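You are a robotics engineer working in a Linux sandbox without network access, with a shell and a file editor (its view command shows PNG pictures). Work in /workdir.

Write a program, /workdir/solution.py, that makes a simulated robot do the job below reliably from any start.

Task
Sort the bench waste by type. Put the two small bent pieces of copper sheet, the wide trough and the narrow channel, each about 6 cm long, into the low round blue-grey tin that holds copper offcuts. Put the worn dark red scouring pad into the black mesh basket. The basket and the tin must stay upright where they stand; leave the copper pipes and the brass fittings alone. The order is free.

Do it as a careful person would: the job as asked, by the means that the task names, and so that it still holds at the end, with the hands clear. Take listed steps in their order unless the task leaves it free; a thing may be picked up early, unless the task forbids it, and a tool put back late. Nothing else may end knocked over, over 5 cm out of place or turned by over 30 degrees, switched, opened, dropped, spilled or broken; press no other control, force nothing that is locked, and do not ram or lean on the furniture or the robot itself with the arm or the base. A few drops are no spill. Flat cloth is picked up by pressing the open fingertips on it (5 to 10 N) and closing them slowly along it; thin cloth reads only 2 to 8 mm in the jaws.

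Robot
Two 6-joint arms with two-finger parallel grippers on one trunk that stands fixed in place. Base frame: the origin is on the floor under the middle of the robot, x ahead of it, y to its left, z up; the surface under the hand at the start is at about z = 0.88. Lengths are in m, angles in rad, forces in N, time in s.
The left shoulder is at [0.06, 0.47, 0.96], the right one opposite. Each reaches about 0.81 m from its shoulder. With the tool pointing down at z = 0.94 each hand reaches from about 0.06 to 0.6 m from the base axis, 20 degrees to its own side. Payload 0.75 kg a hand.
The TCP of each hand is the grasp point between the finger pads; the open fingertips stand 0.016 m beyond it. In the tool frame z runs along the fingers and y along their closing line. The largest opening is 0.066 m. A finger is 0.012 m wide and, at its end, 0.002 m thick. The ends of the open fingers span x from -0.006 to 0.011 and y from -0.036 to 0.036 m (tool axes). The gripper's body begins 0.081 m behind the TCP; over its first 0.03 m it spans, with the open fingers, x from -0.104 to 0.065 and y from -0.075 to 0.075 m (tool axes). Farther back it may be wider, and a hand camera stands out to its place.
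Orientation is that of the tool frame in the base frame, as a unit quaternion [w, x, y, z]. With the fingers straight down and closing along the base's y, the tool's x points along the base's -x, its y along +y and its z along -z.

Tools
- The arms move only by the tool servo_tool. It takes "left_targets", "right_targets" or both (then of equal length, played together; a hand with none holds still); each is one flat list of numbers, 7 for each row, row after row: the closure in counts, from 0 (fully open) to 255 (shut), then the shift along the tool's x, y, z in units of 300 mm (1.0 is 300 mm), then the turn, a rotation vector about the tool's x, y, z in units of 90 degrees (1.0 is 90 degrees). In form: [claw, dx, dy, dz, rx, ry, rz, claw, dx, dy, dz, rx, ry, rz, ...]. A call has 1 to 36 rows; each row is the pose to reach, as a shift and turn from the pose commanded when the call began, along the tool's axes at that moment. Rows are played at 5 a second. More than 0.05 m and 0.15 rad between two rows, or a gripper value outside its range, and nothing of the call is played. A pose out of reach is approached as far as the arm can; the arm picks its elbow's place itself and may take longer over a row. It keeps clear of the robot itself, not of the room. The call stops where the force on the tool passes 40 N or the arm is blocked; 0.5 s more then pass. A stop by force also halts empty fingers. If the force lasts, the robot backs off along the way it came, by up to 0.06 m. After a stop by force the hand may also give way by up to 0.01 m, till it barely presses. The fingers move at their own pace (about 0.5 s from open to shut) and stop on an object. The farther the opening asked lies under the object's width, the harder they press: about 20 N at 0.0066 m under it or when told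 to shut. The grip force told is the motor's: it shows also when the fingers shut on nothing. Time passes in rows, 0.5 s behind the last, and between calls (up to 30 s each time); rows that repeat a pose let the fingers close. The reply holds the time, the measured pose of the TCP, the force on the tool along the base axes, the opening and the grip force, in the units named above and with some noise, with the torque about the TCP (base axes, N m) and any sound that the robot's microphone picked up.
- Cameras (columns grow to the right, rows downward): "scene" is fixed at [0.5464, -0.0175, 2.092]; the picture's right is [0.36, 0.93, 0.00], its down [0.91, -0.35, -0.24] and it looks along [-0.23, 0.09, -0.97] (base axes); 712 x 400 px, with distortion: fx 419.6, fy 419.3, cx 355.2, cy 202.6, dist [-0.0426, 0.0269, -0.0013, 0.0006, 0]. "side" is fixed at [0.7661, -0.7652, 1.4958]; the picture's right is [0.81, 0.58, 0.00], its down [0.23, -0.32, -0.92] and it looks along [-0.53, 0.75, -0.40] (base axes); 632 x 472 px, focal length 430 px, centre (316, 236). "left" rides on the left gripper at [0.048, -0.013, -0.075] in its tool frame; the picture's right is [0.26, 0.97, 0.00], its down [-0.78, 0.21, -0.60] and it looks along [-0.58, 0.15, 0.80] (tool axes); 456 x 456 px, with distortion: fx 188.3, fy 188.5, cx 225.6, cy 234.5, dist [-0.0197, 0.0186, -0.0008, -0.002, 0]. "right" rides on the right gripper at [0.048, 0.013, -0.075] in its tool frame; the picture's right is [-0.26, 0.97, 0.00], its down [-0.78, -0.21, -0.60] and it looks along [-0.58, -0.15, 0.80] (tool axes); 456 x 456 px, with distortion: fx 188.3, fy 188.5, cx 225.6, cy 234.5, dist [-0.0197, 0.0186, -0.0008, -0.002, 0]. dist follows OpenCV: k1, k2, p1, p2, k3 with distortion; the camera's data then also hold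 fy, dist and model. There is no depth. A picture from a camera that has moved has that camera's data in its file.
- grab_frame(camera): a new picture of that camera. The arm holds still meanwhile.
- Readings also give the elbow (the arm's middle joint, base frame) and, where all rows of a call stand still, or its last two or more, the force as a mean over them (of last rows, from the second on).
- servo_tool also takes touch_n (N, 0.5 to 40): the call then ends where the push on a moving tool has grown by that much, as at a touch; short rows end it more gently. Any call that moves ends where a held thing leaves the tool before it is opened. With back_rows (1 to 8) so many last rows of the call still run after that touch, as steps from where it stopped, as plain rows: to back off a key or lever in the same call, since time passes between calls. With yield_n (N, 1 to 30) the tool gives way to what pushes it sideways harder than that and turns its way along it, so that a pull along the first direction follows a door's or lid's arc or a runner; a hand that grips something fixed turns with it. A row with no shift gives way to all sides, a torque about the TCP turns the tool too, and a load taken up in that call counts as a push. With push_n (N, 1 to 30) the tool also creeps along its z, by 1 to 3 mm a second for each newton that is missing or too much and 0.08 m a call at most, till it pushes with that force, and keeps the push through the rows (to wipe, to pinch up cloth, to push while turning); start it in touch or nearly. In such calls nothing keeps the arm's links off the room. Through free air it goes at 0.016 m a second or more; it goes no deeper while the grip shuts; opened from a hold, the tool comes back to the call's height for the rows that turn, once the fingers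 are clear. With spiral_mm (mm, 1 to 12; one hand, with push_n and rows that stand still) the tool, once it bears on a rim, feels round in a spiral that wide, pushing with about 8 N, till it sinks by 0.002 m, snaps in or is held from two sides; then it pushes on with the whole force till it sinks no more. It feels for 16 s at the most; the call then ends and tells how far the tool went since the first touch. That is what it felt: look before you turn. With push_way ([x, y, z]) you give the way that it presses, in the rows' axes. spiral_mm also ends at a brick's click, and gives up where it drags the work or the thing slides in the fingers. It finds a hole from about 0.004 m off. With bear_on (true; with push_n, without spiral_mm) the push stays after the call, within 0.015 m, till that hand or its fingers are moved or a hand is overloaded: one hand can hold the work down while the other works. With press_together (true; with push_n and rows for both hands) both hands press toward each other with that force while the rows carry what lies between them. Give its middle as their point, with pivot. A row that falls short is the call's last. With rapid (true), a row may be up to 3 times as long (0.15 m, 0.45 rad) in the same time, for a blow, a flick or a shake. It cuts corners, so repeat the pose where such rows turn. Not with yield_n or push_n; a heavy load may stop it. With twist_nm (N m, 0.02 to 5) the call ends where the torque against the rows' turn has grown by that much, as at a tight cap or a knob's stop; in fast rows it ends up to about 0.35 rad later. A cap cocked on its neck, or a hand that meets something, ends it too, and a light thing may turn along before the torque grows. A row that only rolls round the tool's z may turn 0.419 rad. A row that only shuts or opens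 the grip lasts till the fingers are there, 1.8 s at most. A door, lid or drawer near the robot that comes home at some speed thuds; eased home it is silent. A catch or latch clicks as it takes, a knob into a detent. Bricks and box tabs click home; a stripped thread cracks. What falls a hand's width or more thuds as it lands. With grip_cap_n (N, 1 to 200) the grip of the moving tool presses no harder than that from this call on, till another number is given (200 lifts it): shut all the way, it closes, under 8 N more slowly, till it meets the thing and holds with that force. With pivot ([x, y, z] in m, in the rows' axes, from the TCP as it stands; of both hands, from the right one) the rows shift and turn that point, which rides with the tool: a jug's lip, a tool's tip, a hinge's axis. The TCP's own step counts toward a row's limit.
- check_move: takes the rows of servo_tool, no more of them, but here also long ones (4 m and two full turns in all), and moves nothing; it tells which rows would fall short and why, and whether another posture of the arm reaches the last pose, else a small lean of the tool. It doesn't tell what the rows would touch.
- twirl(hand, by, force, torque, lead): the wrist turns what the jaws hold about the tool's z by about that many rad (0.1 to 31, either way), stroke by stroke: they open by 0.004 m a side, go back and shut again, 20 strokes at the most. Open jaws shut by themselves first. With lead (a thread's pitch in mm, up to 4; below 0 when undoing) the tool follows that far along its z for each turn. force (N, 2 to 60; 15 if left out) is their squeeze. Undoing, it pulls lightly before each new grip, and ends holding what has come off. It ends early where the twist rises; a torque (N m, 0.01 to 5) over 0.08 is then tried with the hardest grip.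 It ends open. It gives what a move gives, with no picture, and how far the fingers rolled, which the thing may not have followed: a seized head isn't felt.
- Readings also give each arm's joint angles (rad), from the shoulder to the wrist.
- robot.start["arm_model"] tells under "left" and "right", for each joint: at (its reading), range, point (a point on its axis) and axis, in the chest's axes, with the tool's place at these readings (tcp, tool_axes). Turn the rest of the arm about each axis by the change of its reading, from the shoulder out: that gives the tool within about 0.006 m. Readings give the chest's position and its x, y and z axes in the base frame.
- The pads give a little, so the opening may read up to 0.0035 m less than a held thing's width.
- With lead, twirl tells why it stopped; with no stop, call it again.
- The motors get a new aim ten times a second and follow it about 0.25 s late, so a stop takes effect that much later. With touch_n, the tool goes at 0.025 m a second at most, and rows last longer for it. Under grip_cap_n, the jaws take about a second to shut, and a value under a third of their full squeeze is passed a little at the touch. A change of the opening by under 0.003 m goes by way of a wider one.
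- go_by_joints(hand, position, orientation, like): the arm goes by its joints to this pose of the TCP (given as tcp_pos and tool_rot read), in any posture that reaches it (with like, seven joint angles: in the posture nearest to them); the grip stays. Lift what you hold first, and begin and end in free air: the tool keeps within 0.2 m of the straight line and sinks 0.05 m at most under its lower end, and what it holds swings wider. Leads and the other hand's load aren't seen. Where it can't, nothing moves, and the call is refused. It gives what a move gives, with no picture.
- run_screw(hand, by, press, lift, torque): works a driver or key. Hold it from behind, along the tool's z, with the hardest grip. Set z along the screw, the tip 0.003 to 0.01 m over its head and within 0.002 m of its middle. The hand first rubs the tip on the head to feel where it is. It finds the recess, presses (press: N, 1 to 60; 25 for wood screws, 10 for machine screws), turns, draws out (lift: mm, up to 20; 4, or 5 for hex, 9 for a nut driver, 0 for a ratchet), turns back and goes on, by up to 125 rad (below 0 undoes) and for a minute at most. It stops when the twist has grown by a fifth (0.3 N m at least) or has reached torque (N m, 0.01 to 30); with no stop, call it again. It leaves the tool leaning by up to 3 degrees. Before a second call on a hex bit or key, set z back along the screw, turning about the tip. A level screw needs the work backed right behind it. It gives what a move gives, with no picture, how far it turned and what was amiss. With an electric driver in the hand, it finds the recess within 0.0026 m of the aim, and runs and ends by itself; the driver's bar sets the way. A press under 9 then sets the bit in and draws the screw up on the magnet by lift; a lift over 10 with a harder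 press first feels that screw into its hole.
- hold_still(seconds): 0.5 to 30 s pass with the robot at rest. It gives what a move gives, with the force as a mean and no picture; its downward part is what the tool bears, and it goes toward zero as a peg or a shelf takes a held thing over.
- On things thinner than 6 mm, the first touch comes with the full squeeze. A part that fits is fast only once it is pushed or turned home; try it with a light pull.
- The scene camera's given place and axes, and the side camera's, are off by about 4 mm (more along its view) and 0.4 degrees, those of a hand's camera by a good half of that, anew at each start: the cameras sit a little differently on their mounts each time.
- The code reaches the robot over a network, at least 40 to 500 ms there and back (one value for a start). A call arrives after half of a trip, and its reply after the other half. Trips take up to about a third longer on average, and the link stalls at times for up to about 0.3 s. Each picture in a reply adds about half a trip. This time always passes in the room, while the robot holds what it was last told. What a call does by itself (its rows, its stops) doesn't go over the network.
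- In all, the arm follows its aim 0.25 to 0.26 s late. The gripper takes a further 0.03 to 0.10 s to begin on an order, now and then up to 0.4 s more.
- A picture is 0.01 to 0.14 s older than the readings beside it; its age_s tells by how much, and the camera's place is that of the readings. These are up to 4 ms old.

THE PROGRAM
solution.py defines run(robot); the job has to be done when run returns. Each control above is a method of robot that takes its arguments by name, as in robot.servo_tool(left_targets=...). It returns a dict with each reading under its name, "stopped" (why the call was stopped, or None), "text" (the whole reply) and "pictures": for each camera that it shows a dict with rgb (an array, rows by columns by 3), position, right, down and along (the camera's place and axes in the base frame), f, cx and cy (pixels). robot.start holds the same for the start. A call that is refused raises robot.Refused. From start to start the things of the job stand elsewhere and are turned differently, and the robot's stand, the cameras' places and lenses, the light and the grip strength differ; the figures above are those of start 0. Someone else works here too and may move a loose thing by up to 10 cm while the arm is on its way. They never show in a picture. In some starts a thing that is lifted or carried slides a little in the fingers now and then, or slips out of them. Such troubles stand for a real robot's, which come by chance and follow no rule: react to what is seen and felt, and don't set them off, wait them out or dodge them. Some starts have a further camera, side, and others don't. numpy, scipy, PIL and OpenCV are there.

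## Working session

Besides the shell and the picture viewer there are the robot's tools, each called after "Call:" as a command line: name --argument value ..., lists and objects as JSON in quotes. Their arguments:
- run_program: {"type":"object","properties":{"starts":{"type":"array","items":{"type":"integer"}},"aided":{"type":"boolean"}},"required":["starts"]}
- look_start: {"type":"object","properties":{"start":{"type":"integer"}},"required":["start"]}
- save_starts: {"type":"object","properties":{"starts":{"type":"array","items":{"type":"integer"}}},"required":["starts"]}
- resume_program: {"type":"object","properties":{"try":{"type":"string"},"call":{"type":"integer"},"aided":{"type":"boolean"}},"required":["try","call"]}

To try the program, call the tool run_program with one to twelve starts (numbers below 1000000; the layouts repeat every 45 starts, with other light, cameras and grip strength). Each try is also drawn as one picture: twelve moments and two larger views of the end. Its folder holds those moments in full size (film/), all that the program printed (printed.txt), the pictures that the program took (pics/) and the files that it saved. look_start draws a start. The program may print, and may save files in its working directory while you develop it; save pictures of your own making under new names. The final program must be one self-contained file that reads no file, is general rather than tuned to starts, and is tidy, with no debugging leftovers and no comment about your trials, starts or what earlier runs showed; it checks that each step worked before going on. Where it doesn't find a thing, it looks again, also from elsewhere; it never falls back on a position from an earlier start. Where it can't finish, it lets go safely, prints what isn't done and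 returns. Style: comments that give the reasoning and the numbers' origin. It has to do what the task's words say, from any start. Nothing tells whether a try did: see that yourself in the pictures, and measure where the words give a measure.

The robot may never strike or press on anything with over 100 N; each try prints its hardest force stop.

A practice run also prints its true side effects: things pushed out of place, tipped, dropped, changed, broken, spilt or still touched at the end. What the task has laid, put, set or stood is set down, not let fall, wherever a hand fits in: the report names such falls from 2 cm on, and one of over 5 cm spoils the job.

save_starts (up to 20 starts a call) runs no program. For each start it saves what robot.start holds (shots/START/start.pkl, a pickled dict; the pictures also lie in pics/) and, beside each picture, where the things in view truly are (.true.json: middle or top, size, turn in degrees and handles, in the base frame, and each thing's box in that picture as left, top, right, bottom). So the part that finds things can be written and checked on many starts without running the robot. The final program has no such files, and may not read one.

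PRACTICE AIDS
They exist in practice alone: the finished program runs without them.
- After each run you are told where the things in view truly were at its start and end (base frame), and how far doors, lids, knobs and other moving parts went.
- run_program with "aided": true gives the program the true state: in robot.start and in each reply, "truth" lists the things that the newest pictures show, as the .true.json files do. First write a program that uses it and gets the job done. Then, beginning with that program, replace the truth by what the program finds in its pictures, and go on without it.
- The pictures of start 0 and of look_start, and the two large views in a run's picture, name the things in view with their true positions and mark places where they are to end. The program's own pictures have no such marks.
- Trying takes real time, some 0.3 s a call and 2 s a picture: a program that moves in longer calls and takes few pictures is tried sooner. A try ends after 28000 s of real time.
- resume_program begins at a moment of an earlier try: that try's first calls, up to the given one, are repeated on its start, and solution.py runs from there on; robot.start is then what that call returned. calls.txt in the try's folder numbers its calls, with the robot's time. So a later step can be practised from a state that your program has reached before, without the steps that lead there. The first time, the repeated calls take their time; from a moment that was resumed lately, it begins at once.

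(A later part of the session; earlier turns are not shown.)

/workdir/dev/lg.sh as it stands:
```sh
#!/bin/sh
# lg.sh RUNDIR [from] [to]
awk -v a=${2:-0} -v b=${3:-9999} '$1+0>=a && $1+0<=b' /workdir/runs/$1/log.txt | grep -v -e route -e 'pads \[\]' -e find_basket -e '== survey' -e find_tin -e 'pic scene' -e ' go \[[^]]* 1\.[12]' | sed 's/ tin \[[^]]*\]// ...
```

Call:
run_program --starts '[270,271,272,273,274,275,276,277,278,279,280,281]' --aided true

```text
start 270: the program ran to its end; ended at 202 s after 103 calls; force stops 0; side effects: none; picture: runs/053_start270/film.png
truly, at the start (base frame, m): copper trough middle [0.504, -0.043, 0.884], turned 49.0 degrees; scrap tin middle [0.371, -0.274, 0.903], turned 46.0 degrees; copper channel middle [0.572, -0.168, 0.884], turned 166.0 degrees; scouring pad middle [0.332, -0.093, 0.886]; waste paper basket middle [0.42, 0.159, 1.025], turned -6.0 degrees; wire brush middle [0.26, 0.52, 0.9], turned -88.0 degrees; copper boiler plate middle [0.499, 0.46, 0.883], turned -90.0 degrees; pipe offcut middle [0.383, -0.285, 0.887], turned 46.0 degrees; pipe offcut middle [0.371, -0.273, 0.887], turned 46.0 degrees; pipe offcut middle [0.359, -0.262, 0.887], turned 46.0 degrees; union nut on the bent pipe middle [0.525, -0.364, 0.885], turned -90.0 degrees; steel cab side middle [0.497, 0.63, 0.881], turned -90.0 degrees; pressure gauge middle [0.552, -0.317, 0.89], turned -89.0 degrees; bent copper pipe middle [0.56, -0.383, 0.887], turned -90.0 degrees; thick copper pipe middle [0.544, -0.295, 0.887], turned -90.0 degrees; timer dial middle [0.621, 0.486, 0.918], turned to 0.0 degrees (shut 0.0, open 120.0)
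truly, at the end (base frame, m): copper trough middle [0.374, -0.273, 0.889], turned 5.0 degrees; scrap tin middle [0.371, -0.274, 0.903], turned 46.0 degrees; copper channel middle [0.362, -0.27, 0.897], turned 164.0 degrees; scouring pad middle [0.4, 0.208, 0.89]; waste paper basket middle [0.42, 0.159, 1.025], turned -6.0 degrees; wire brush middle [0.26, 0.52, 0.9], turned -88.0 degrees; vice jaw middle [0.214, 0.85, 0.948], slid to 0.0 (shut 0.0, open 0.08); steel cab side middle [0.497, 0.63, 0.881], turned -90.0 degrees; copper boiler plate middle [0.499, 0.46, 0.883], turned -90.0 degrees
truly, parts that move: timer dial turns from 0 (shut) to 120 (open) degrees: 0 at the start, 0 to 0 on the way, 0 at the end; vice jaw slides from 0 (shut) to 80 (open) mm: 0 at the start, 0 to 0 on the way, 0 at the end; vice screw bar turns from 0 (shut) to 200 (open) degrees: 0 at the start, 0 to 0 on the way, 0 at the end; bath lid turns from 0 (shut) to 105 (open) degrees: -0 at the start, -0 to -0 on the way, -0 at the end; valve adjuster turns from -180 (shut) to 180 (open) degrees: 0 at the start, 0 to 0 on the way, 0 at the end; valve adjuster turns from -180 (shut) to 180 (open) degrees: -0 at the start, -0 to -0 on the way, -0 at the end; valve adjuster turns from -180 (shut) to 180 (open) degrees: 0 at the start, 0 to 0 on the way, -0 at the end; valve lever turns from 0 (shut) to 60 (open) degrees: -0 at the start, -0 to -0 on the way, -0 at the end
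All sorted.

start 271: the program ran to its end; ended at 382 s after 241 calls; force stops 0; side effects: none; picture: runs/053_start271/film.png
truly, at the start (base frame, m): copper trough middle [0.605, -0.065, 0.884], turned -87.0 degrees; scrap tin middle [0.373, -0.335, 0.903], turned -120.0 degrees; copper channel middle [0.532, -0.061, 0.884], turned 103.0 degrees; scouring pad middle [0.293, -0.137, 0.886]; waste paper basket middle [0.418, 0.136, 1.025], turned 89.0 degrees; wire brush middle [0.31, 0.57, 0.9], turned -88.0 degrees; pipe offcut middle [0.373, -0.336, 0.887], turned -120.0 degrees; pipe offcut middle [0.388, -0.344, 0.887], turned -120.0 degrees; pipe offcut middle [0.359, -0.327, 0.887], turned -120.0 degrees; copper boiler plate middle [0.549, 0.51, 0.883], turned -90.0 degrees; union nut on the bent pipe middle [0.575, -0.314, 0.885], turned -90.0 degrees; steel parts tray middle [0.59, -0.61, 0.891], turned 0.0 degrees; steel cab side middle [0.547, 0.68, 0.881], turned -90.0 degrees; pressure gauge middle [0.602, -0.267, 0.89], turned -89.0 degrees; bent copper pipe middle [0.61, -0.333, 0.887], turned -90.0 degrees; timer dial middle [0.671, 0.536, 0.918], turned to 0.0 degrees (shut 0.0, open 120.0)
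truly, at the end (base frame, m): copper trough middle [0.369, -0.337, 0.893], turned -51.0 degrees; scrap tin middle [0.372, -0.335, 0.903], turned -120.0 degrees; copper channel middle [0.371, -0.341, 0.895], turned 32.0 degrees; scouring pad middle [0.376, 0.159, 0.89]; waste paper basket middle [0.418, 0.136, 1.025], turned 89.0 degrees; wire brush middle [0.31, 0.57, 0.9], turned -88.0 degrees; pipe offcut middle [0.372, -0.336, 0.887], turned -120.0 degrees; pipe offcut middle [0.358, -0.327, 0.887], turned -120.0 degrees; vice jaw middle [0.264, 0.9, 0.948], slid to 0.0 (shut 0.0, open 0.08); pen middle [0.35, -0.83, 0.885], turned -85.0 degrees
truly, parts that move: timer dial turns from 0 (shut) to 120 (open) degrees: 0 at the start, 0 to 0 on the way, 0 at the end; vice jaw slides from 0 (shut) to 80 (open) mm: 0 at the start, 0 to 0 on the way, 0 at the end; valve adjuster turns from -180 (shut) to 180 (open) degrees: 0 at the start, 0 to 0 on the way, -0 at the end; valve adjuster turns from -180 (shut) to 180 (open) degrees: 0 at the start, 0 to 0 on the way, 0 at the end; valve adjuster turns from -180 (shut) to 180 (open) degrees: -0 at the start, -0 to -0 on the way, -0 at the end; bath lid turns from 0 (shut) to 105 (open) degrees: -0 at the start, -0 to -0 on the way, -0 at the end; valve spindle slides from 0 (shut) to 2 (open) mm: -0 at the start, -0 to -0 on the way, -0 at the end
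Looking again: stopped in row 2 (left hand): the held thing left the tool; the commanded pose is now the measured one.
Looking again: the pad was not delivered.
Carrying the channel: stopped in row 4 (right hand): the held thing left the tool; the commanded pose is now the measured one.
Looking again: the channel was not delivered.
Carrying the channel: stopped in row 1 (right hand): the held thing left the tool; the commanded pose is now the measured one.
Looking again: the channel was not delivered.
All sorted.

start 272: the program ran to its end; ended at 222 s after 127 calls; force stops 0; side effects: none; picture: runs/053_start272/film.png
truly, at the start (base frame, m): copper trough middle [0.511, 0.039, 0.884], turned 105.0 degrees; scrap tin middle [0.401, -0.325, 0.903], turned -15.0 degrees; copper channel middle [0.514, -0.04, 0.884], turned -61.0 degrees; scouring pad middle [0.296, -0.036, 0.886]; waste paper basket middle [0.427, 0.235, 1.025], turned -94.0 degrees; wire brush middle [0.26, 0.57, 0.9], turned -88.0 degrees; pipe offcut middle [0.397, -0.341, 0.887], turned -15.0 degrees; pipe offcut middle [0.402, -0.325, 0.887], turned -15.0 degrees; pipe offcut middle [0.406, -0.308, 0.887], turned -15.0 degrees; copper boiler plate middle [0.499, 0.51, 0.883], turned -90.0 degrees; union nut on the bent pipe middle [0.525, -0.314, 0.885], turned -90.0 degrees; steel parts tray middle [0.54, -0.61, 0.891], turned 0.0 degrees; union nut on the gauge pipe middle [0.483, -0.256, 0.886], turned -89.0 degrees; steel cab side middle [0.497, 0.68, 0.881], turned -90.0 degrees; timer dial middle [0.621, 0.536, 0.918], turned to 0.0 degrees (shut 0.0, open 120.0); bent copper pipe middle [0.56, -0.333, 0.887], turned -90.0 degrees
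truly, at the end (base frame, m): copper trough middle [0.399, -0.319, 0.888], turned 107.0 degrees; scrap tin middle [0.401, -0.325, 0.903], turned -15.0 degrees; copper channel middle [0.405, -0.317, 0.889], turned -25.0 degrees; scouring pad middle [0.384, 0.25, 0.89]; waste paper basket middle [0.427, 0.235, 1.025], turned -94.0 degrees; wire brush middle [0.26, 0.57, 0.9], turned -88.0 degrees; copper boiler plate middle [0.499, 0.51, 0.883], turned -90.0 degrees; steel cab side middle [0.497, 0.68, 0.881], turned -90.0 degrees; pen middle [0.3, -0.83, 0.885], turned -85.0 degrees; vice jaw middle [0.214, 0.9, 0.948], slid to 0.0 (shut 0.0, open 0.08); pipe offcut middle [0.398, -0.344, 0.887], turned -21.0 degrees; pipe offcut middle [0.395, -0.337, 0.887], turned -27.0 degrees; steel parts tray middle [0.54, -0.61, 0.891], turned 0.0 degrees; index card middle [0.385, -0.815, 0.88], turned -87.0 degrees
truly, parts that move: timer dial turns from 0 (shut) to 120 (open) degrees: 0 at the start, 0 to 0 on the way, 0 at the end; vice jaw slides from 0 (shut) to 80 (open) mm: 0 at the start, 0 to 0 on the way, 0 at the end; pump lever turns from 0 (shut) to 30 (open) degrees: -0 at the start, -0 to -0 on the way, -0 at the end; valve adjuster turns from -180 (shut) to 180 (open) degrees: 0 at the start, 0 to 0 on the way, 0 at the end; bath lid turns from 0 (shut) to 105 (open) degrees: -0 at the start, -0 to -0 on the way, -0 at the end; valve spindle slides from 0 (shut) to 2 (open) mm: -0 at the start, -0 to -0 on the way, -0 at the end; valve adjuster turns from -180 (shut) to 180 (open) degrees: 0 at the start, 0 to 0 on the way, 0 at the end; valve adjuster turns from -180 (shut) to 180 (open) degrees: -0 at the start, -0 to -0 on the way, -0 at the end
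All sorted.

start 273: the program ran to its end; ended at 198 s after 106 calls; force stops 0; side effects: none; picture: runs/053_start273/film.png
truly, at the start (base frame, m): copper trough middle [0.483, -0.042, 0.884], turned 169.0 degrees; scrap tin middle [0.289, -0.224, 0.903], turned 43.0 degrees; copper channel middle [0.485, -0.127, 0.884], turned 64.0 degrees; scouring pad middle [0.256, -0.063, 0.886]; waste paper basket middle [0.36, 0.225, 1.025], turned 131.0 degrees; wire brush middle [0.26, 0.57, 0.9], turned -88.0 degrees; copper boiler plate middle [0.499, 0.51, 0.883], turned -90.0 degrees; pipe offcut middle [0.301, -0.236, 0.887], turned 43.0 degrees; pipe offcut middle [0.289, -0.223, 0.887], turned 43.0 degrees; pipe offcut middle [0.277, -0.211, 0.887], turned 43.0 degrees; steel parts tray middle [0.54, -0.61, 0.891], turned 0.0 degrees; steel cab side middle [0.497, 0.68, 0.881], turned -90.0 degrees; timer dial middle [0.621, 0.536, 0.918], turned to 0.0 degrees (shut 0.0, open 120.0); bent copper pipe middle [0.56, -0.333, 0.887], turned -90.0 degrees; pressure gauge middle [0.552, -0.267, 0.89], turned -89.0 degrees; thick copper pipe middle [0.544, -0.245, 0.887], turned -90.0 degrees
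truly, at the end (base frame, m): copper trough middle [0.298, -0.228, 0.889], turned 170.0 degrees; scrap tin middle [0.289, -0.224, 0.903], turned 43.0 degrees; copper channel middle [0.286, -0.216, 0.895], turned 130.0 degrees; scouring pad middle [0.317, 0.246, 0.89]; waste paper basket middle [0.36, 0.225, 1.025], turned 131.0 degrees; wire brush middle [0.26, 0.57, 0.9], turned -88.0 degrees; copper boiler plate middle [0.499, 0.51, 0.883], turned -90.0 degrees; steel cab side middle [0.497, 0.68, 0.881], turned -90.0 degrees; pen middle [0.3, -0.83, 0.885], turned -85.0 degrees; steel parts tray middle [0.54, -0.61, 0.891], turned 0.0 degrees; vice jaw middle [0.214, 0.9, 0.948], slid to 0.0 (shut 0.0, open 0.08); index card middle [0.385, -0.815, 0.88], turned -87.0 degrees; pump lever middle [0.584, -0.83, 1.033], turned to -0.0 degrees (shut 0.0, open 30.0)
truly, parts that move: timer dial turns from 0 (shut) to 120 (open) degrees: 0 at the start, 0 to 0 on the way, 0 at the end; vice jaw slides from 0 (shut) to 80 (open) mm: 0 at the start, 0 to 0 on the way, 0 at the end; pump lever turns from 0 (shut) to 30 (open) degrees: -0 at the start, -0 to -0 on the way, -0 at the end; valve adjuster turns from -180 (shut) to 180 (open) degrees: 0 at the start, 0 to 0 on the way, 0 at the end; valve spindle slides from 0 (shut) to 2 (open) mm: -0 at the start, -0 to -0 on the way, -0 at the end
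Looking again: no channel where it was seen.
All sorted.

start 274: the program ran to its end; ended at 196 s after 119 calls; force stops 0; side effects: none; picture: runs/053_start274/film.png
truly, at the start (base frame, m): copper trough middle [0.551, 0.095, 0.884], turned 80.0 degrees; scrap tin middle [0.369, -0.144, 0.903], turned -1.0 degrees; copper channel middle [0.528, 0.009, 0.884], turned 171.0 degrees; scouring pad middle [0.338, 0.047, 0.886]; waste paper basket middle [0.438, 0.295, 1.025], turned -102.0 degrees; wire brush middle [0.31, 0.67, 0.9], turned -88.0 degrees; pen middle [0.35, -0.73, 0.885], turned -85.0 degrees; index card middle [0.435, -0.715, 0.88], turned -87.0 degrees; copper boiler plate middle [0.549, 0.61, 0.883], turned -90.0 degrees; steel parts tray middle [0.59, -0.51, 0.891], turned 0.0 degrees; pipe offcut middle [0.369, -0.16, 0.887], turned -1.0 degrees; pipe offcut middle [0.369, -0.143, 0.887], turned -1.0 degrees; pump lever middle [0.634, -0.73, 1.033], turned to -0.0 degrees (shut 0.0, open 30.0); pipe offcut middle [0.37, -0.126, 0.887], turned -1.0 degrees
truly, at the end (base frame, m): copper trough middle [0.374, -0.147, 0.894], turned 82.0 degrees; scrap tin middle [0.369, -0.144, 0.903], turned 0.0 degrees; copper channel middle [0.372, -0.135, 0.898], turned 180.0 degrees; scouring pad middle [0.413, 0.276, 0.89]; waste paper basket middle [0.438, 0.295, 1.025], turned -102.0 degrees; wire brush middle [0.31, 0.67, 0.9], turned -88.0 degrees; pen middle [0.35, -0.73, 0.885], turned -85.0 degrees; index card middle [0.435, -0.715, 0.88], turned -87.0 degrees; pump lever middle [0.634, -0.73, 1.033], turned to -0.0 degrees (shut 0.0, open 30.0)
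truly, parts that move: pump lever turns from 0 (shut) to 30 (open) degrees: -0 at the start, -0 to -0 on the way, -0 at the end; valve adjuster turns from -180 (shut) to 180 (open) degrees: 0 at the start, 0 to 0 on the way, -0 at the end; timer dial turns from 0 (shut) to 120 (open) degrees: 0 at the start, 0 to 0 on the way, 0 at the end; valve adjuster turns from -180 (shut) to 180 (open) degrees: 0 at the start, 0 to 0 on the way, 0 at the end; valve adjuster turns from -180 (shut) to 180 (open) degrees: -0 at the start, -0 to -0 on the way, -0 at the end
All sorted.

start 275: the program ran to its end; ended at 275 s after 168 calls; force stops 0; side effects: none; picture: runs/053_start275/film.png
truly, at the start (base frame, m): copper trough middle [0.584, -0.094, 0.884], turned 175.0 degrees; scrap tin middle [0.365, -0.333, 0.903], turned 24.0 degrees; copper channel middle [0.52, -0.12, 0.884], turned -90.0 degrees; scouring pad middle [0.31, -0.044, 0.886]; waste paper basket middle [0.378, 0.243, 1.025], turned -169.0 degrees; wire brush middle [0.31, 0.57, 0.9], turned -88.0 degrees; pipe offcut middle [0.372, -0.348, 0.887], turned 24.0 degrees; pipe offcut middle [0.365, -0.332, 0.887], turned 24.0 degrees; pipe offcut middle [0.358, -0.317, 0.887], turned 24.0 degrees; copper boiler plate middle [0.549, 0.51, 0.883], turned -90.0 degrees; union nut on the gauge pipe middle [0.533, -0.256, 0.886], turned -89.0 degrees; steel parts tray middle [0.59, -0.61, 0.891], turned 0.0 degrees; steel cab side middle [0.547, 0.68, 0.881], turned -90.0 degrees; pressure gauge middle [0.602, -0.267, 0.89], turned -89.0 degrees; bent copper pipe middle [0.61, -0.333, 0.887], turned -90.0 degrees; timer dial middle [0.671, 0.536, 0.918], turned to 0.0 degrees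 (shut 0.0, open 120.0)
truly, at the end (base frame, m): copper trough middle [0.367, -0.338, 0.889], turned 161.0 degrees; scrap tin middle [0.365, -0.334, 0.903], turned 24.0 degrees; copper channel middle [0.364, -0.342, 0.891], turned -147.0 degrees; scouring pad middle [0.345, 0.247, 0.89]; waste paper basket middle [0.378, 0.243, 1.025], turned -169.0 degrees; wire brush middle [0.31, 0.57, 0.9], turned -88.0 degrees; vice jaw middle [0.264, 0.9, 0.948], slid to 0.0 (shut 0.0, open 0.08); pen middle [0.35, -0.83, 0.885], turned -85.0 degrees; pipe offcut middle [0.355, -0.314, 0.887], turned 23.0 degrees; copper boiler plate middle [0.549, 0.51, 0.883], turned -90.0 degrees
truly, parts that move: timer dial turns from 0 (shut) to 120 (open) degrees: 0 at the start, 0 to 0 on the way, 0 at the end; vice jaw slides from 0 (shut) to 80 (open) mm: 0 at the start, 0 to 0 on the way, 0 at the end; valve adjuster turns from -180 (shut) to 180 (open) degrees: 0 at the start, 0 to 0 on the way, 0 at the end; bath lid turns from 0 (shut) to 105 (open) degrees: -0 at the start, -0 to -0 on the way, -0 at the end; valve adjuster turns from -180 (shut) to 180 (open) degrees: 0 at the start, 0 to 0 on the way, 0 at the end; valve adjuster turns from -180 (shut) to 180 (open) degrees: -0 at the start, -0 to -0 on the way, -0 at the end; valve spindle slides from 0 (shut) to 2 (open) mm: -0 at the start, -0 to -0 on the way, -0 at the end
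Looking again: the pad was not delivered.
Looking again: the pad was not delivered.
All sorted.

start 276: the program ran to its end; ended at 173 s after 114 calls; force stops 0; side effects: none; picture: runs/053_start276/film.png
truly, at the start (base frame, m): copper trough middle [0.494, -0.111, 0.884], turned -108.0 degrees; scrap tin middle [0.274, -0.427, 0.903], turned -67.0 degrees; copper channel middle [0.552, -0.231, 0.884], turned 126.0 degrees; scouring pad middle [0.275, -0.164, 0.886]; waste paper basket middle [0.448, 0.175, 1.025], turned -96.0 degrees; wire brush middle [0.26, 0.47, 0.9], turned -88.0 degrees; pipe offcut middle [0.29, -0.421, 0.887], turned -67.0 degrees; pipe offcut middle [0.275, -0.427, 0.887], turned -67.0 degrees; pipe offcut middle [0.259, -0.434, 0.887], turned -67.0 degrees; copper boiler plate middle [0.499, 0.41, 0.883], turned -90.0 degrees; steel cab side middle [0.497, 0.58, 0.881], turned -90.0 degrees; union nut on the bent pipe middle [0.525, -0.414, 0.885], turned -90.0 degrees; pressure gauge middle [0.552, -0.367, 0.89], turned -89.0 degrees; thick copper pipe middle [0.544, -0.345, 0.887], turned -90.0 degrees; bent copper pipe middle [0.56, -0.433, 0.887], turned -90.0 degrees; thin copper pipe middle [0.57, -0.351, 0.882], turned -90.0 degrees
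truly, at the end (base frame, m): copper trough middle [0.27, -0.428, 0.893], turned 159.0 degrees; scrap tin middle [0.274, -0.427, 0.903], turned -67.0 degrees; copper channel middle [0.271, -0.417, 0.895], turned 21.0 degrees; scouring pad middle [0.404, 0.197, 0.89]; waste paper basket middle [0.448, 0.175, 1.025], turned -96.0 degrees; wire brush middle [0.26, 0.47, 0.9], turned -88.0 degrees; vice jaw middle [0.214, 0.8, 0.948], slid to 0.0 (shut 0.0, open 0.08); vice screw bar middle [0.135, 0.8, 0.926], turned to 0.0 degrees (shut 0.0, open 200.0); steel cab side middle [0.497, 0.58, 0.881], turned -90.0 degrees
truly, parts that move: vice jaw slides from 0 (shut) to 80 (open) mm: 0 at the start, 0 to 0 on the way, 0 at the end; vice screw bar turns from 0 (shut) to 200 (open) degrees: 0 at the start, 0 to 0 on the way, 0 at the end; valve adjuster turns from -180 (shut) to 180 (open) degrees: 0 at the start, 0 to 0 on the way, 0 at the end; valve adjuster turns from -180 (shut) to 180 (open) degrees: -0 at the start, -0 to -0 on the way, -0 at the end; valve adjuster turns from -180 (shut) to 180 (open) degrees: 0 at the start, 0 to 0 on the way, -0 at the end; timer dial turns from 0 (shut) to 120 (open) degrees: 0 at the start, 0 to 0 on the way, 0 at the end; bath lid turns from 0 (shut) to 105 (open) degrees: -0 at the start, -0 to -0 on the way, -0 at the end; valve lever turns from 0 (shut) to 60 (open) degrees: -0 at the start, -0 to -0 on the way, -0 at the end
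Looking again: stopped in row 1 (right hand): the held thing left the tool; the commanded pose is now the measured one.
Carrying the channel: stopped in row 9 (right hand): the held thing left the tool; the commanded pose is now the measured one.
Looking again: the channel was not delivered.
All sorted.

start 277: the program ran to its end; ended at 154 s after 99 calls; force stops 0; side effects: none; picture: runs/053_start277/film.png
truly, at the start (base frame, m): copper trough middle [0.526, -0.034, 0.884], turned 5.0 degrees; scrap tin middle [0.252, -0.241, 0.903], turned 126.0 degrees; copper channel middle [0.556, -0.131, 0.884], turned 84.0 degrees; scouring pad middle [0.399, -0.067, 0.886]; waste paper basket middle [0.381, 0.228, 1.025], turned 28.0 degrees; wire brush middle [0.26, 0.57, 0.9], turned -88.0 degrees; copper boiler plate middle [0.499, 0.51, 0.883], turned -90.0 degrees; pipe offcut middle [0.238, -0.251, 0.887], turned 126.0 degrees; pipe offcut middle [0.251, -0.241, 0.887], turned 126.0 degrees; pipe offcut middle [0.265, -0.231, 0.887], turned 126.0 degrees; union nut on the bent pipe middle [0.525, -0.314, 0.885], turned -90.0 degrees; steel parts tray middle [0.54, -0.61, 0.891], turned 0.0 degrees; steel cab side middle [0.497, 0.68, 0.881], turned -90.0 degrees; timer dial middle [0.621, 0.536, 0.918], turned to 0.0 degrees (shut 0.0, open 120.0); bent copper pipe middle [0.56, -0.333, 0.887], turned -90.0 degrees; pressure gauge middle [0.552, -0.267, 0.89], turned -89.0 degrees
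truly, at the end (base frame, m): copper trough middle [0.25, -0.238, 0.893], turned -7.0 degrees; scrap tin middle [0.252, -0.24, 0.903], turned 127.0 degrees; copper channel middle [0.257, -0.245, 0.895], turned 66.0 degrees; scouring pad middle [0.36, 0.256, 0.89]; waste paper basket middle [0.381, 0.228, 1.025], turned 28.0 degrees; wire brush middle [0.26, 0.57, 0.9], turned -88.0 degrees; copper boiler plate middle [0.499, 0.51, 0.883], turned -90.0 degrees; steel cab side middle [0.497, 0.68, 0.881], turned -90.0 degrees; pen middle [0.3, -0.83, 0.885], turned -85.0 degrees; index card middle [0.385, -0.815, 0.88], turned -87.0 degrees; steel parts tray middle [0.54, -0.61, 0.891], turned 0.0 degrees
truly, parts that move: timer dial turns from 0 (shut) to 120 (open) degrees: 0 at the start, 0 to 0 on the way, 0 at the end; vice jaw slides from 0 (shut) to 80 (open) mm: 0 at the start, 0 to 0 on the way, 0 at the end; pump lever turns from 0 (shut) to 30 (open) degrees: -0 at the start, -0 to -0 on the way, -0 at the end; bath lid turns from 0 (shut) to 105 (open) degrees: -0 at the start, -0 to -0 on the way, -0 at the end; valve adjuster turns from -180 (shut) to 180 (open) degrees: 0 at the start, 0 to 0 on the way, 0 at the end; valve adjuster turns from -180 (shut) to 180 (open) degrees: -0 at the start, -0 to -0 on the way, -0 at the end; valve adjuster turns from -180 (shut) to 180 (open) degrees: 0 at the start, 0 to 0 on the way, -0 at the end; valve spindle slides from 0 (shut) to 2 (open) mm: -0 at the start, -0 to -0 on the way, -0 at the end
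All sorted.

start 278: the program ran to its end; ended at 234 s after 128 calls; force stops 0; side effects: none; picture: runs/053_start278/film.png
truly, at the start (base frame, m): copper trough middle [0.472, -0.089, 0.884], turned 20.0 degrees; scrap tin middle [0.294, -0.379, 0.903], turned -46.0 degrees; copper channel middle [0.471, -0.183, 0.884], turned -160.0 degrees; scouring pad middle [0.346, -0.036, 0.886]; waste paper basket middle [0.365, 0.226, 1.025], turned -174.0 degrees; wire brush middle [0.26, 0.52, 0.9], turned -88.0 degrees; pipe offcut middle [0.283, -0.391, 0.887], turned -46.0 degrees; pipe offcut middle [0.295, -0.379, 0.887], turned -46.0 degrees; pipe offcut middle [0.307, -0.367, 0.887], turned -46.0 degrees; copper boiler plate middle [0.499, 0.46, 0.883], turned -90.0 degrees; union nut on the gauge pipe middle [0.483, -0.306, 0.886], turned -89.0 degrees; union nut on the bent pipe middle [0.525, -0.364, 0.885], turned -90.0 degrees; steel cab side middle [0.497, 0.63, 0.881], turned -90.0 degrees; pressure gauge middle [0.552, -0.317, 0.89], turned -89.0 degrees; bent copper pipe middle [0.56, -0.383, 0.887], turned -90.0 degrees; thick copper pipe middle [0.544, -0.295, 0.887], turned -90.0 degrees
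truly, at the end (base frame, m): copper trough middle [0.296, -0.373, 0.898], turned -13.0 degrees; scrap tin middle [0.294, -0.379, 0.903], turned -45.0 degrees; copper channel middle [0.296, -0.382, 0.893], turned -178.0 degrees; scouring pad middle [0.342, 0.252, 0.89]; waste paper basket middle [0.365, 0.226, 1.025], turned -174.0 degrees; wire brush middle [0.26, 0.52, 0.9], turned -88.0 degrees; vice jaw middle [0.214, 0.85, 0.948], slid to 0.0 (shut 0.0, open 0.08); steel cab side middle [0.497, 0.63, 0.881], turned -90.0 degrees; copper boiler plate middle [0.499, 0.46, 0.883], turned -90.0 degrees; vice screw bar middle [0.135, 0.85, 0.926], turned to 0.0 degrees (shut 0.0, open 200.0); steel parts tray middle [0.54, -0.66, 0.891], turned 0.0 degrees
truly, parts that move: vice jaw slides from 0 (shut) to 80 (open) mm: 0 at the start, 0 to 0 on the way, 0 at the end; vice screw bar turns from 0 (shut) to 200 (open) degrees: 0 at the start, 0 to 0 on the way, 0 at the end; bath lid turns from 0 (shut) to 105 (open) degrees: -0 at the start, -0 to -0 on the way, -0 at the end; timer dial turns from 0 (shut) to 120 (open) degrees: 0 at the start, 0 to 0 on the way, 0 at the end; start button slides from 0 (shut) to 3 (open) mm: -0 at the start, -0 to -0 on the way, -0 at the end; valve adjuster turns from -180 (shut) to 180 (open) degrees: 0 at the start, 0 to 0 on the way, 0 at the end
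Looking again: the pad was not delivered.
All sorted.

start 279: the program ran to its end; ended at 257 s after 148 calls; force stops 0; side effects: none; picture: runs/053_start279/film.png
truly, at the start (base frame, m): copper trough middle [0.535, -0.025, 0.884], turned 72.0 degrees; scrap tin middle [0.327, -0.132, 0.903], turned 106.0 degrees; copper channel middle [0.54, -0.139, 0.884], turned -22.0 degrees; scouring pad middle [0.444, -0.02, 0.886]; waste paper basket middle [0.405, 0.263, 1.025], turned 167.0 degrees; wire brush middle [0.31, 0.57, 0.9], turned -88.0 degrees; copper boiler plate middle [0.549, 0.51, 0.883], turned -90.0 degrees; steel parts tray middle [0.59, -0.61, 0.891], turned 0.0 degrees; steel cab side middle [0.547, 0.68, 0.881], turned -90.0 degrees; pipe offcut middle [0.31, -0.137, 0.887], turned 106.0 degrees; pipe offcut middle [0.326, -0.132, 0.887], turned 106.0 degrees; pipe offcut middle [0.343, -0.127, 0.887], turned 106.0 degrees; pressure gauge middle [0.602, -0.267, 0.89], turned -89.0 degrees; bent copper pipe middle [0.61, -0.333, 0.887], turned -90.0 degrees; timer dial middle [0.671, 0.536, 0.918], turned to 0.0 degrees (shut 0.0, open 120.0); thick copper pipe middle [0.594, -0.245, 0.887], turned -90.0 degrees
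truly, at the end (base frame, m): copper trough middle [0.325, -0.133, 0.894], turned 110.0 degrees; scrap tin middle [0.323, -0.133, 0.903], turned 106.0 degrees; copper channel middle [0.322, -0.138, 0.903], turned 42.0 degrees; scouring pad middle [0.362, 0.264, 0.89]; waste paper basket middle [0.405, 0.263, 1.025], turned 167.0 degrees; wire brush middle [0.31, 0.57, 0.9], turned -88.0 degrees; pen middle [0.35, -0.83, 0.885], turned -85.0 degrees; copper boiler plate middle [0.549, 0.51, 0.883], turned -90.0 degrees
truly, parts that move: timer dial turns from 0 (shut) to 120 (open) degrees: 0 at the start, 0 to 0 on the way, 0 at the end; vice jaw slides from 0 (shut) to 80 (open) mm: 0 at the start, 0 to 0 on the way, 0 at the end; valve adjuster turns from -180 (shut) to 180 (open) degrees: 0 at the start, 0 to 0 on the way, 0 at the end; valve adjuster turns from -180 (shut) to 180 (open) degrees: -0 at the start, -0 to -0 on the way, -0 at the end; pump lever turns from 0 (shut) to 30 (open) degrees: -0 at the start, -0 to -0 on the way, -0 at the end; valve adjuster turns from -180 (shut) to 180 (open) degrees: 0 at the start, 0 to 0 on the way, -0 at the end
Carrying the channel: stopped in row 7 (right hand): the held thing left the tool; the commanded pose is now the measured one.
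Looking again: the channel was not delivered.
All sorted.

start 280: the program ran to its end; ended at 167 s after 99 calls; force stops 0; side effects: none; picture: runs/053_start280/film.png
truly, at the start (base frame, m): copper trough middle [0.482, 0.053, 0.884], turned -2.0 degrees; scrap tin middle [0.305, -0.219, 0.903], turned 104.0 degrees; copper channel middle [0.509, -0.052, 0.884], turned -111.0 degrees; scouring pad middle [0.365, 0.031, 0.886]; waste paper basket middle [0.39, 0.279, 1.025], turned -107.0 degrees; wire brush middle [0.26, 0.62, 0.9], turned -88.0 degrees; copper boiler plate middle [0.499, 0.56, 0.883], turned -90.0 degrees; pipe offcut middle [0.288, -0.223, 0.887], turned 104.0 degrees; pipe offcut middle [0.304, -0.219, 0.887], turned 104.0 degrees; steel parts tray middle [0.54, -0.56, 0.891], turned 0.0 degrees; pipe offcut middle [0.321, -0.215, 0.887], turned 104.0 degrees; pen middle [0.3, -0.78, 0.885], turned -85.0 degrees; index card middle [0.385, -0.765, 0.88], turned -87.0 degrees; timer dial middle [0.621, 0.586, 0.918], turned to 0.0 degrees (shut 0.0, open 120.0); steel cab side middle [0.497, 0.73, 0.881], turned -90.0 degrees; bent copper pipe middle [0.56, -0.283, 0.887], turned -90.0 degrees
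truly, at the end (base frame, m): copper trough middle [0.306, -0.225, 0.894], turned -21.0 degrees; scrap tin middle [0.305, -0.219, 0.903], turned 104.0 degrees; copper channel middle [0.302, -0.223, 0.901], turned -119.0 degrees; scouring pad middle [0.353, 0.284, 0.89]; waste paper basket middle [0.39, 0.279, 1.025], turned -107.0 degrees; wire brush middle [0.26, 0.62, 0.9], turned -88.0 degrees; pen middle [0.3, -0.78, 0.885], turned -85.0 degrees; copper boiler plate middle [0.499, 0.56, 0.883], turned -90.0 degrees; index card middle [0.385, -0.765, 0.88], turned -87.0 degrees; pump lever middle [0.584, -0.78, 1.033], turned to -0.0 degrees (shut 0.0, open 30.0); steel parts tray middle [0.54, -0.56, 0.891], turned 0.0 degrees; steel cab side middle [0.497, 0.73, 0.881], turned -90.0 degrees
truly, parts that move: timer dial turns from 0 (shut) to 120 (open) degrees: 0 at the start, 0 to 0 on the way, 0 at the end; pump lever turns from 0 (shut) to 30 (open) degrees: -0 at the start, -0 to -0 on the way, -0 at the end; bath lid turns from 0 (shut) to 105 (open) degrees: -0 at the start, -0 to -0 on the way, -0 at the end; valve adjuster turns from -180 (shut) to 180 (open) degrees: 0 at the start, 0 to 0 on the way, -0 at the end; valve adjuster turns from -180 (shut) to 180 (open) degrees: 0 at the start, 0 to 0 on the way, 0 at the end; valve adjuster turns from -180 (shut) to 180 (open) degrees: -0 at the start, -0 to -0 on the way, -0 at the end; start button slides from 0 (shut) to 3 (open) mm: -0 at the start, -0 to -0 on the way, -0 at the end; valve lever turns from 0 (shut) to 60 (open) degrees: -0 at the start, -0 to -0 on the way, -0 at the end
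All sorted.

start 281: the program ran to its end; ended at 179 s after 111 calls; force stops 0; side effects: none; picture: runs/053_start281/film.png
truly, at the start (base frame, m): copper trough middle [0.531, -0.003, 0.884], turned 174.0 degrees; scrap tin middle [0.312, -0.168, 0.903], turned 29.0 degrees; copper channel middle [0.569, -0.082, 0.884], turned 3.0 degrees; scouring pad middle [0.281, -0.042, 0.886]; waste paper basket middle [0.423, 0.212, 1.025], turned 86.0 degrees; wire brush middle [0.26, 0.62, 0.9], turned -88.0 degrees; copper boiler plate middle [0.499, 0.56, 0.883], turned -90.0 degrees; steel parts tray middle [0.54, -0.56, 0.891], turned 0.0 degrees; pipe offcut middle [0.32, -0.182, 0.887], turned 29.0 degrees; pipe offcut middle [0.312, -0.167, 0.887], turned 29.0 degrees; pen middle [0.3, -0.78, 0.885], turned -85.0 degrees; index card middle [0.385, -0.765, 0.88], turned -87.0 degrees; pipe offcut middle [0.304, -0.153, 0.887], turned 29.0 degrees; timer dial middle [0.621, 0.586, 0.918], turned to 0.0 degrees (shut 0.0, open 120.0); union nut on the gauge pipe middle [0.483, -0.206, 0.886], turned -89.0 degrees; steel cab side middle [0.497, 0.73, 0.881], turned -90.0 degrees
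truly, at the end (base frame, m): copper trough middle [0.32, -0.171, 0.893], turned 161.0 degrees; scrap tin middle [0.312, -0.168, 0.903], turned 29.0 degrees; copper channel middle [0.305, -0.172, 0.903], turned 67.0 degrees; scouring pad middle [0.366, 0.24, 0.922]; waste paper basket middle [0.423, 0.212, 1.025], turned 86.0 degrees; wire brush middle [0.26, 0.62, 0.9], turned -88.0 degrees; pen middle [0.3, -0.78, 0.885], turned -85.0 degrees; index card middle [0.385, -0.765, 0.88], turned -87.0 degrees; pump lever middle [0.584, -0.78, 1.033], turned to -0.0 degrees (shut 0.0, open 30.0); copper boiler plate middle [0.499, 0.56, 0.883], turned -90.0 degrees; steel parts tray middle [0.54, -0.56, 0.891], turned 0.0 degrees; steel cab side middle [0.497, 0.73, 0.881], turned -90.0 degrees
truly, parts that move: timer dial turns from 0 (shut) to 120 (open) degrees: 0 at the start, 0 to 0 on the way, 0 at the end; pump lever turns from 0 (shut) to 30 (open) degrees: -0 at the start, -0 to -0 on the way, -0 at the end; valve adjuster turns from -180 (shut) to 180 (open) degrees: 0 at the start, 0 to 0 on the way, -0 at the end; valve adjuster turns from -180 (shut) to 180 (open) degrees: 0 at the start, 0 to 0 on the way, 0 at the end; valve adjuster turns from -180 (shut) to 180 (open) degrees: -0 at the start, -0 to -0 on the way, -0 at the end; bath lid turns from 0 (shut) to 105 (open) degrees: -0 at the start, -0 to -0 on the way, -0 at the end; valve spindle slides from 0 (shut) to 2 (open) mm: -0 at the start, -0 to -0 on the way, -0 at the end; release lever turns from 0 (shut) to 90 (open) degrees: 0 at the start, 0 to 0 on the way, 0 at the end
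Looking again: stopped in row 1 (right hand): the held thing left the tool; the commanded pose is now the measured one.
All sorted.
```

```bash
cd /workdir; for s in 276 281 271; do sh dev/lg.sh 053_start$s | grep -B6 -A3 'PRINT Looking again: stopped' | cut -c1-125; echo; done
```

```text
 79.6 r jaws [ 0.493 -0.119 0.884] F [-1. -0. 11.] g 0.0006 33.2
 81.1 r go [ 0.494 -0.117 0.948] err [-3. -2. -7.] F [ 4. 3. -7.] g 0.0 
 81.1 pic right call 55 trough [0.463, -0.075, 0.884] channel [0.552, -0.231, 0.884]
 81.1 in_hand [False, 0.000] 
 82.0 STOP call 56 stopped in row 1 (right hand): the held thing left the tool
 82.0 r go [ 0.494 -0.117 0.953] err [ -3. 1. -14.] F [1. 2. 4.] g 0.0 
 82.0 PRINT Looking again: stopped in row 1 (right hand): the held thing left the tool
 88.1 pieces [trough(0.4600 -0.0775 a120 s0.84), channel(0.5500 -0.2325 a140 s0.84)] 
 88.1 pads [pad(0.6025 0.7300 a0 s0.07)] 
 88.1 plan_grip Touch(right c0.04 tilt22 hd-250 d0.548 gap0.054) 

130.6 r jaws [ 0.576 -0.07 0.887] F [-6. -3. 8.] g 0.0144 30.9
132.7 r go [ 0.578 -0.069 0.953] err [-1. -2. -2.] F [16. 16. -1.] g 0.0 
132.7 pic right call 84 trough [0.32, -0.171, 0.893] channel [0.598, -0.086, 0.885]
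132.7 in_hand [False, 0.009] 
133.7 STOP call 85 stopped in row 1 (right hand): the held thing left the tool
133.7 r go [ 0.578 -0.07 0.955] err [ 2. 1. -15.] F [-4. -7. -0.] g 0.0 
133.7 PRINT Looking again: stopped in row 1 (right hand): the held thing left the tool
140.7 pieces [channel(0.5950 -0.0850 a50 s0.83), channel(0.6050 -0.0975 a170 s0.19)] 
140.7 plan_grip Touch(right c0.15 tilt37 hd30 d0.547 gap0.057) 
140.7 == come_down channel(0.5950 -0.0850 a50 s1.00) Touch(right c0.15 tilt37 hd30 d0.547 gap0.057)

 34.3 l land [ 0.33 -0.115 0.886] low 0.872 901.4 896.2 893.6 892.5 890.9 890.4 888.8 887.6 887.2 886.8 886.2 F [-7. 10. 7.]
 34.3 == carry pad(0.3050 -0.1306 a94 s0.89) Touch(left c0.23 tilt45 hd-74 d0.498 gap0.066)
 43.7 l jaws [ 0.309 -0.125 0.887] F [-0. 2. 10.] g 0.0037 28.2
 45.7 l go [ 0.309 -0.125 0.978] err [ -2. 3. -14.] F [ 5. -9. -4.] g 0.0 
 46.6 STOP call 28 stopped in row 2 (left hand): the held thing left the tool
 46.6 l go [ 0.31 -0.123 0.98 ] err [-16. -8. -17.] F [1. 1. 1.] g 0.0 
 46.6 PRINT Looking again: stopped in row 2 (left hand): the held thing left the tool
 50.3 l go [ 0.163 -0.104 1.309] err [-5. 5. 11.] F [ -0. 0. -11.] g 0.0302 
 59.6 pieces [trough(0.5975 -0.0650 a160 s0.88), channel(0.5250 -0.0600 a120 s0.83)] 
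 59.6 pads [pad(0.3150 -0.1300 a102 s0.82)] 
```

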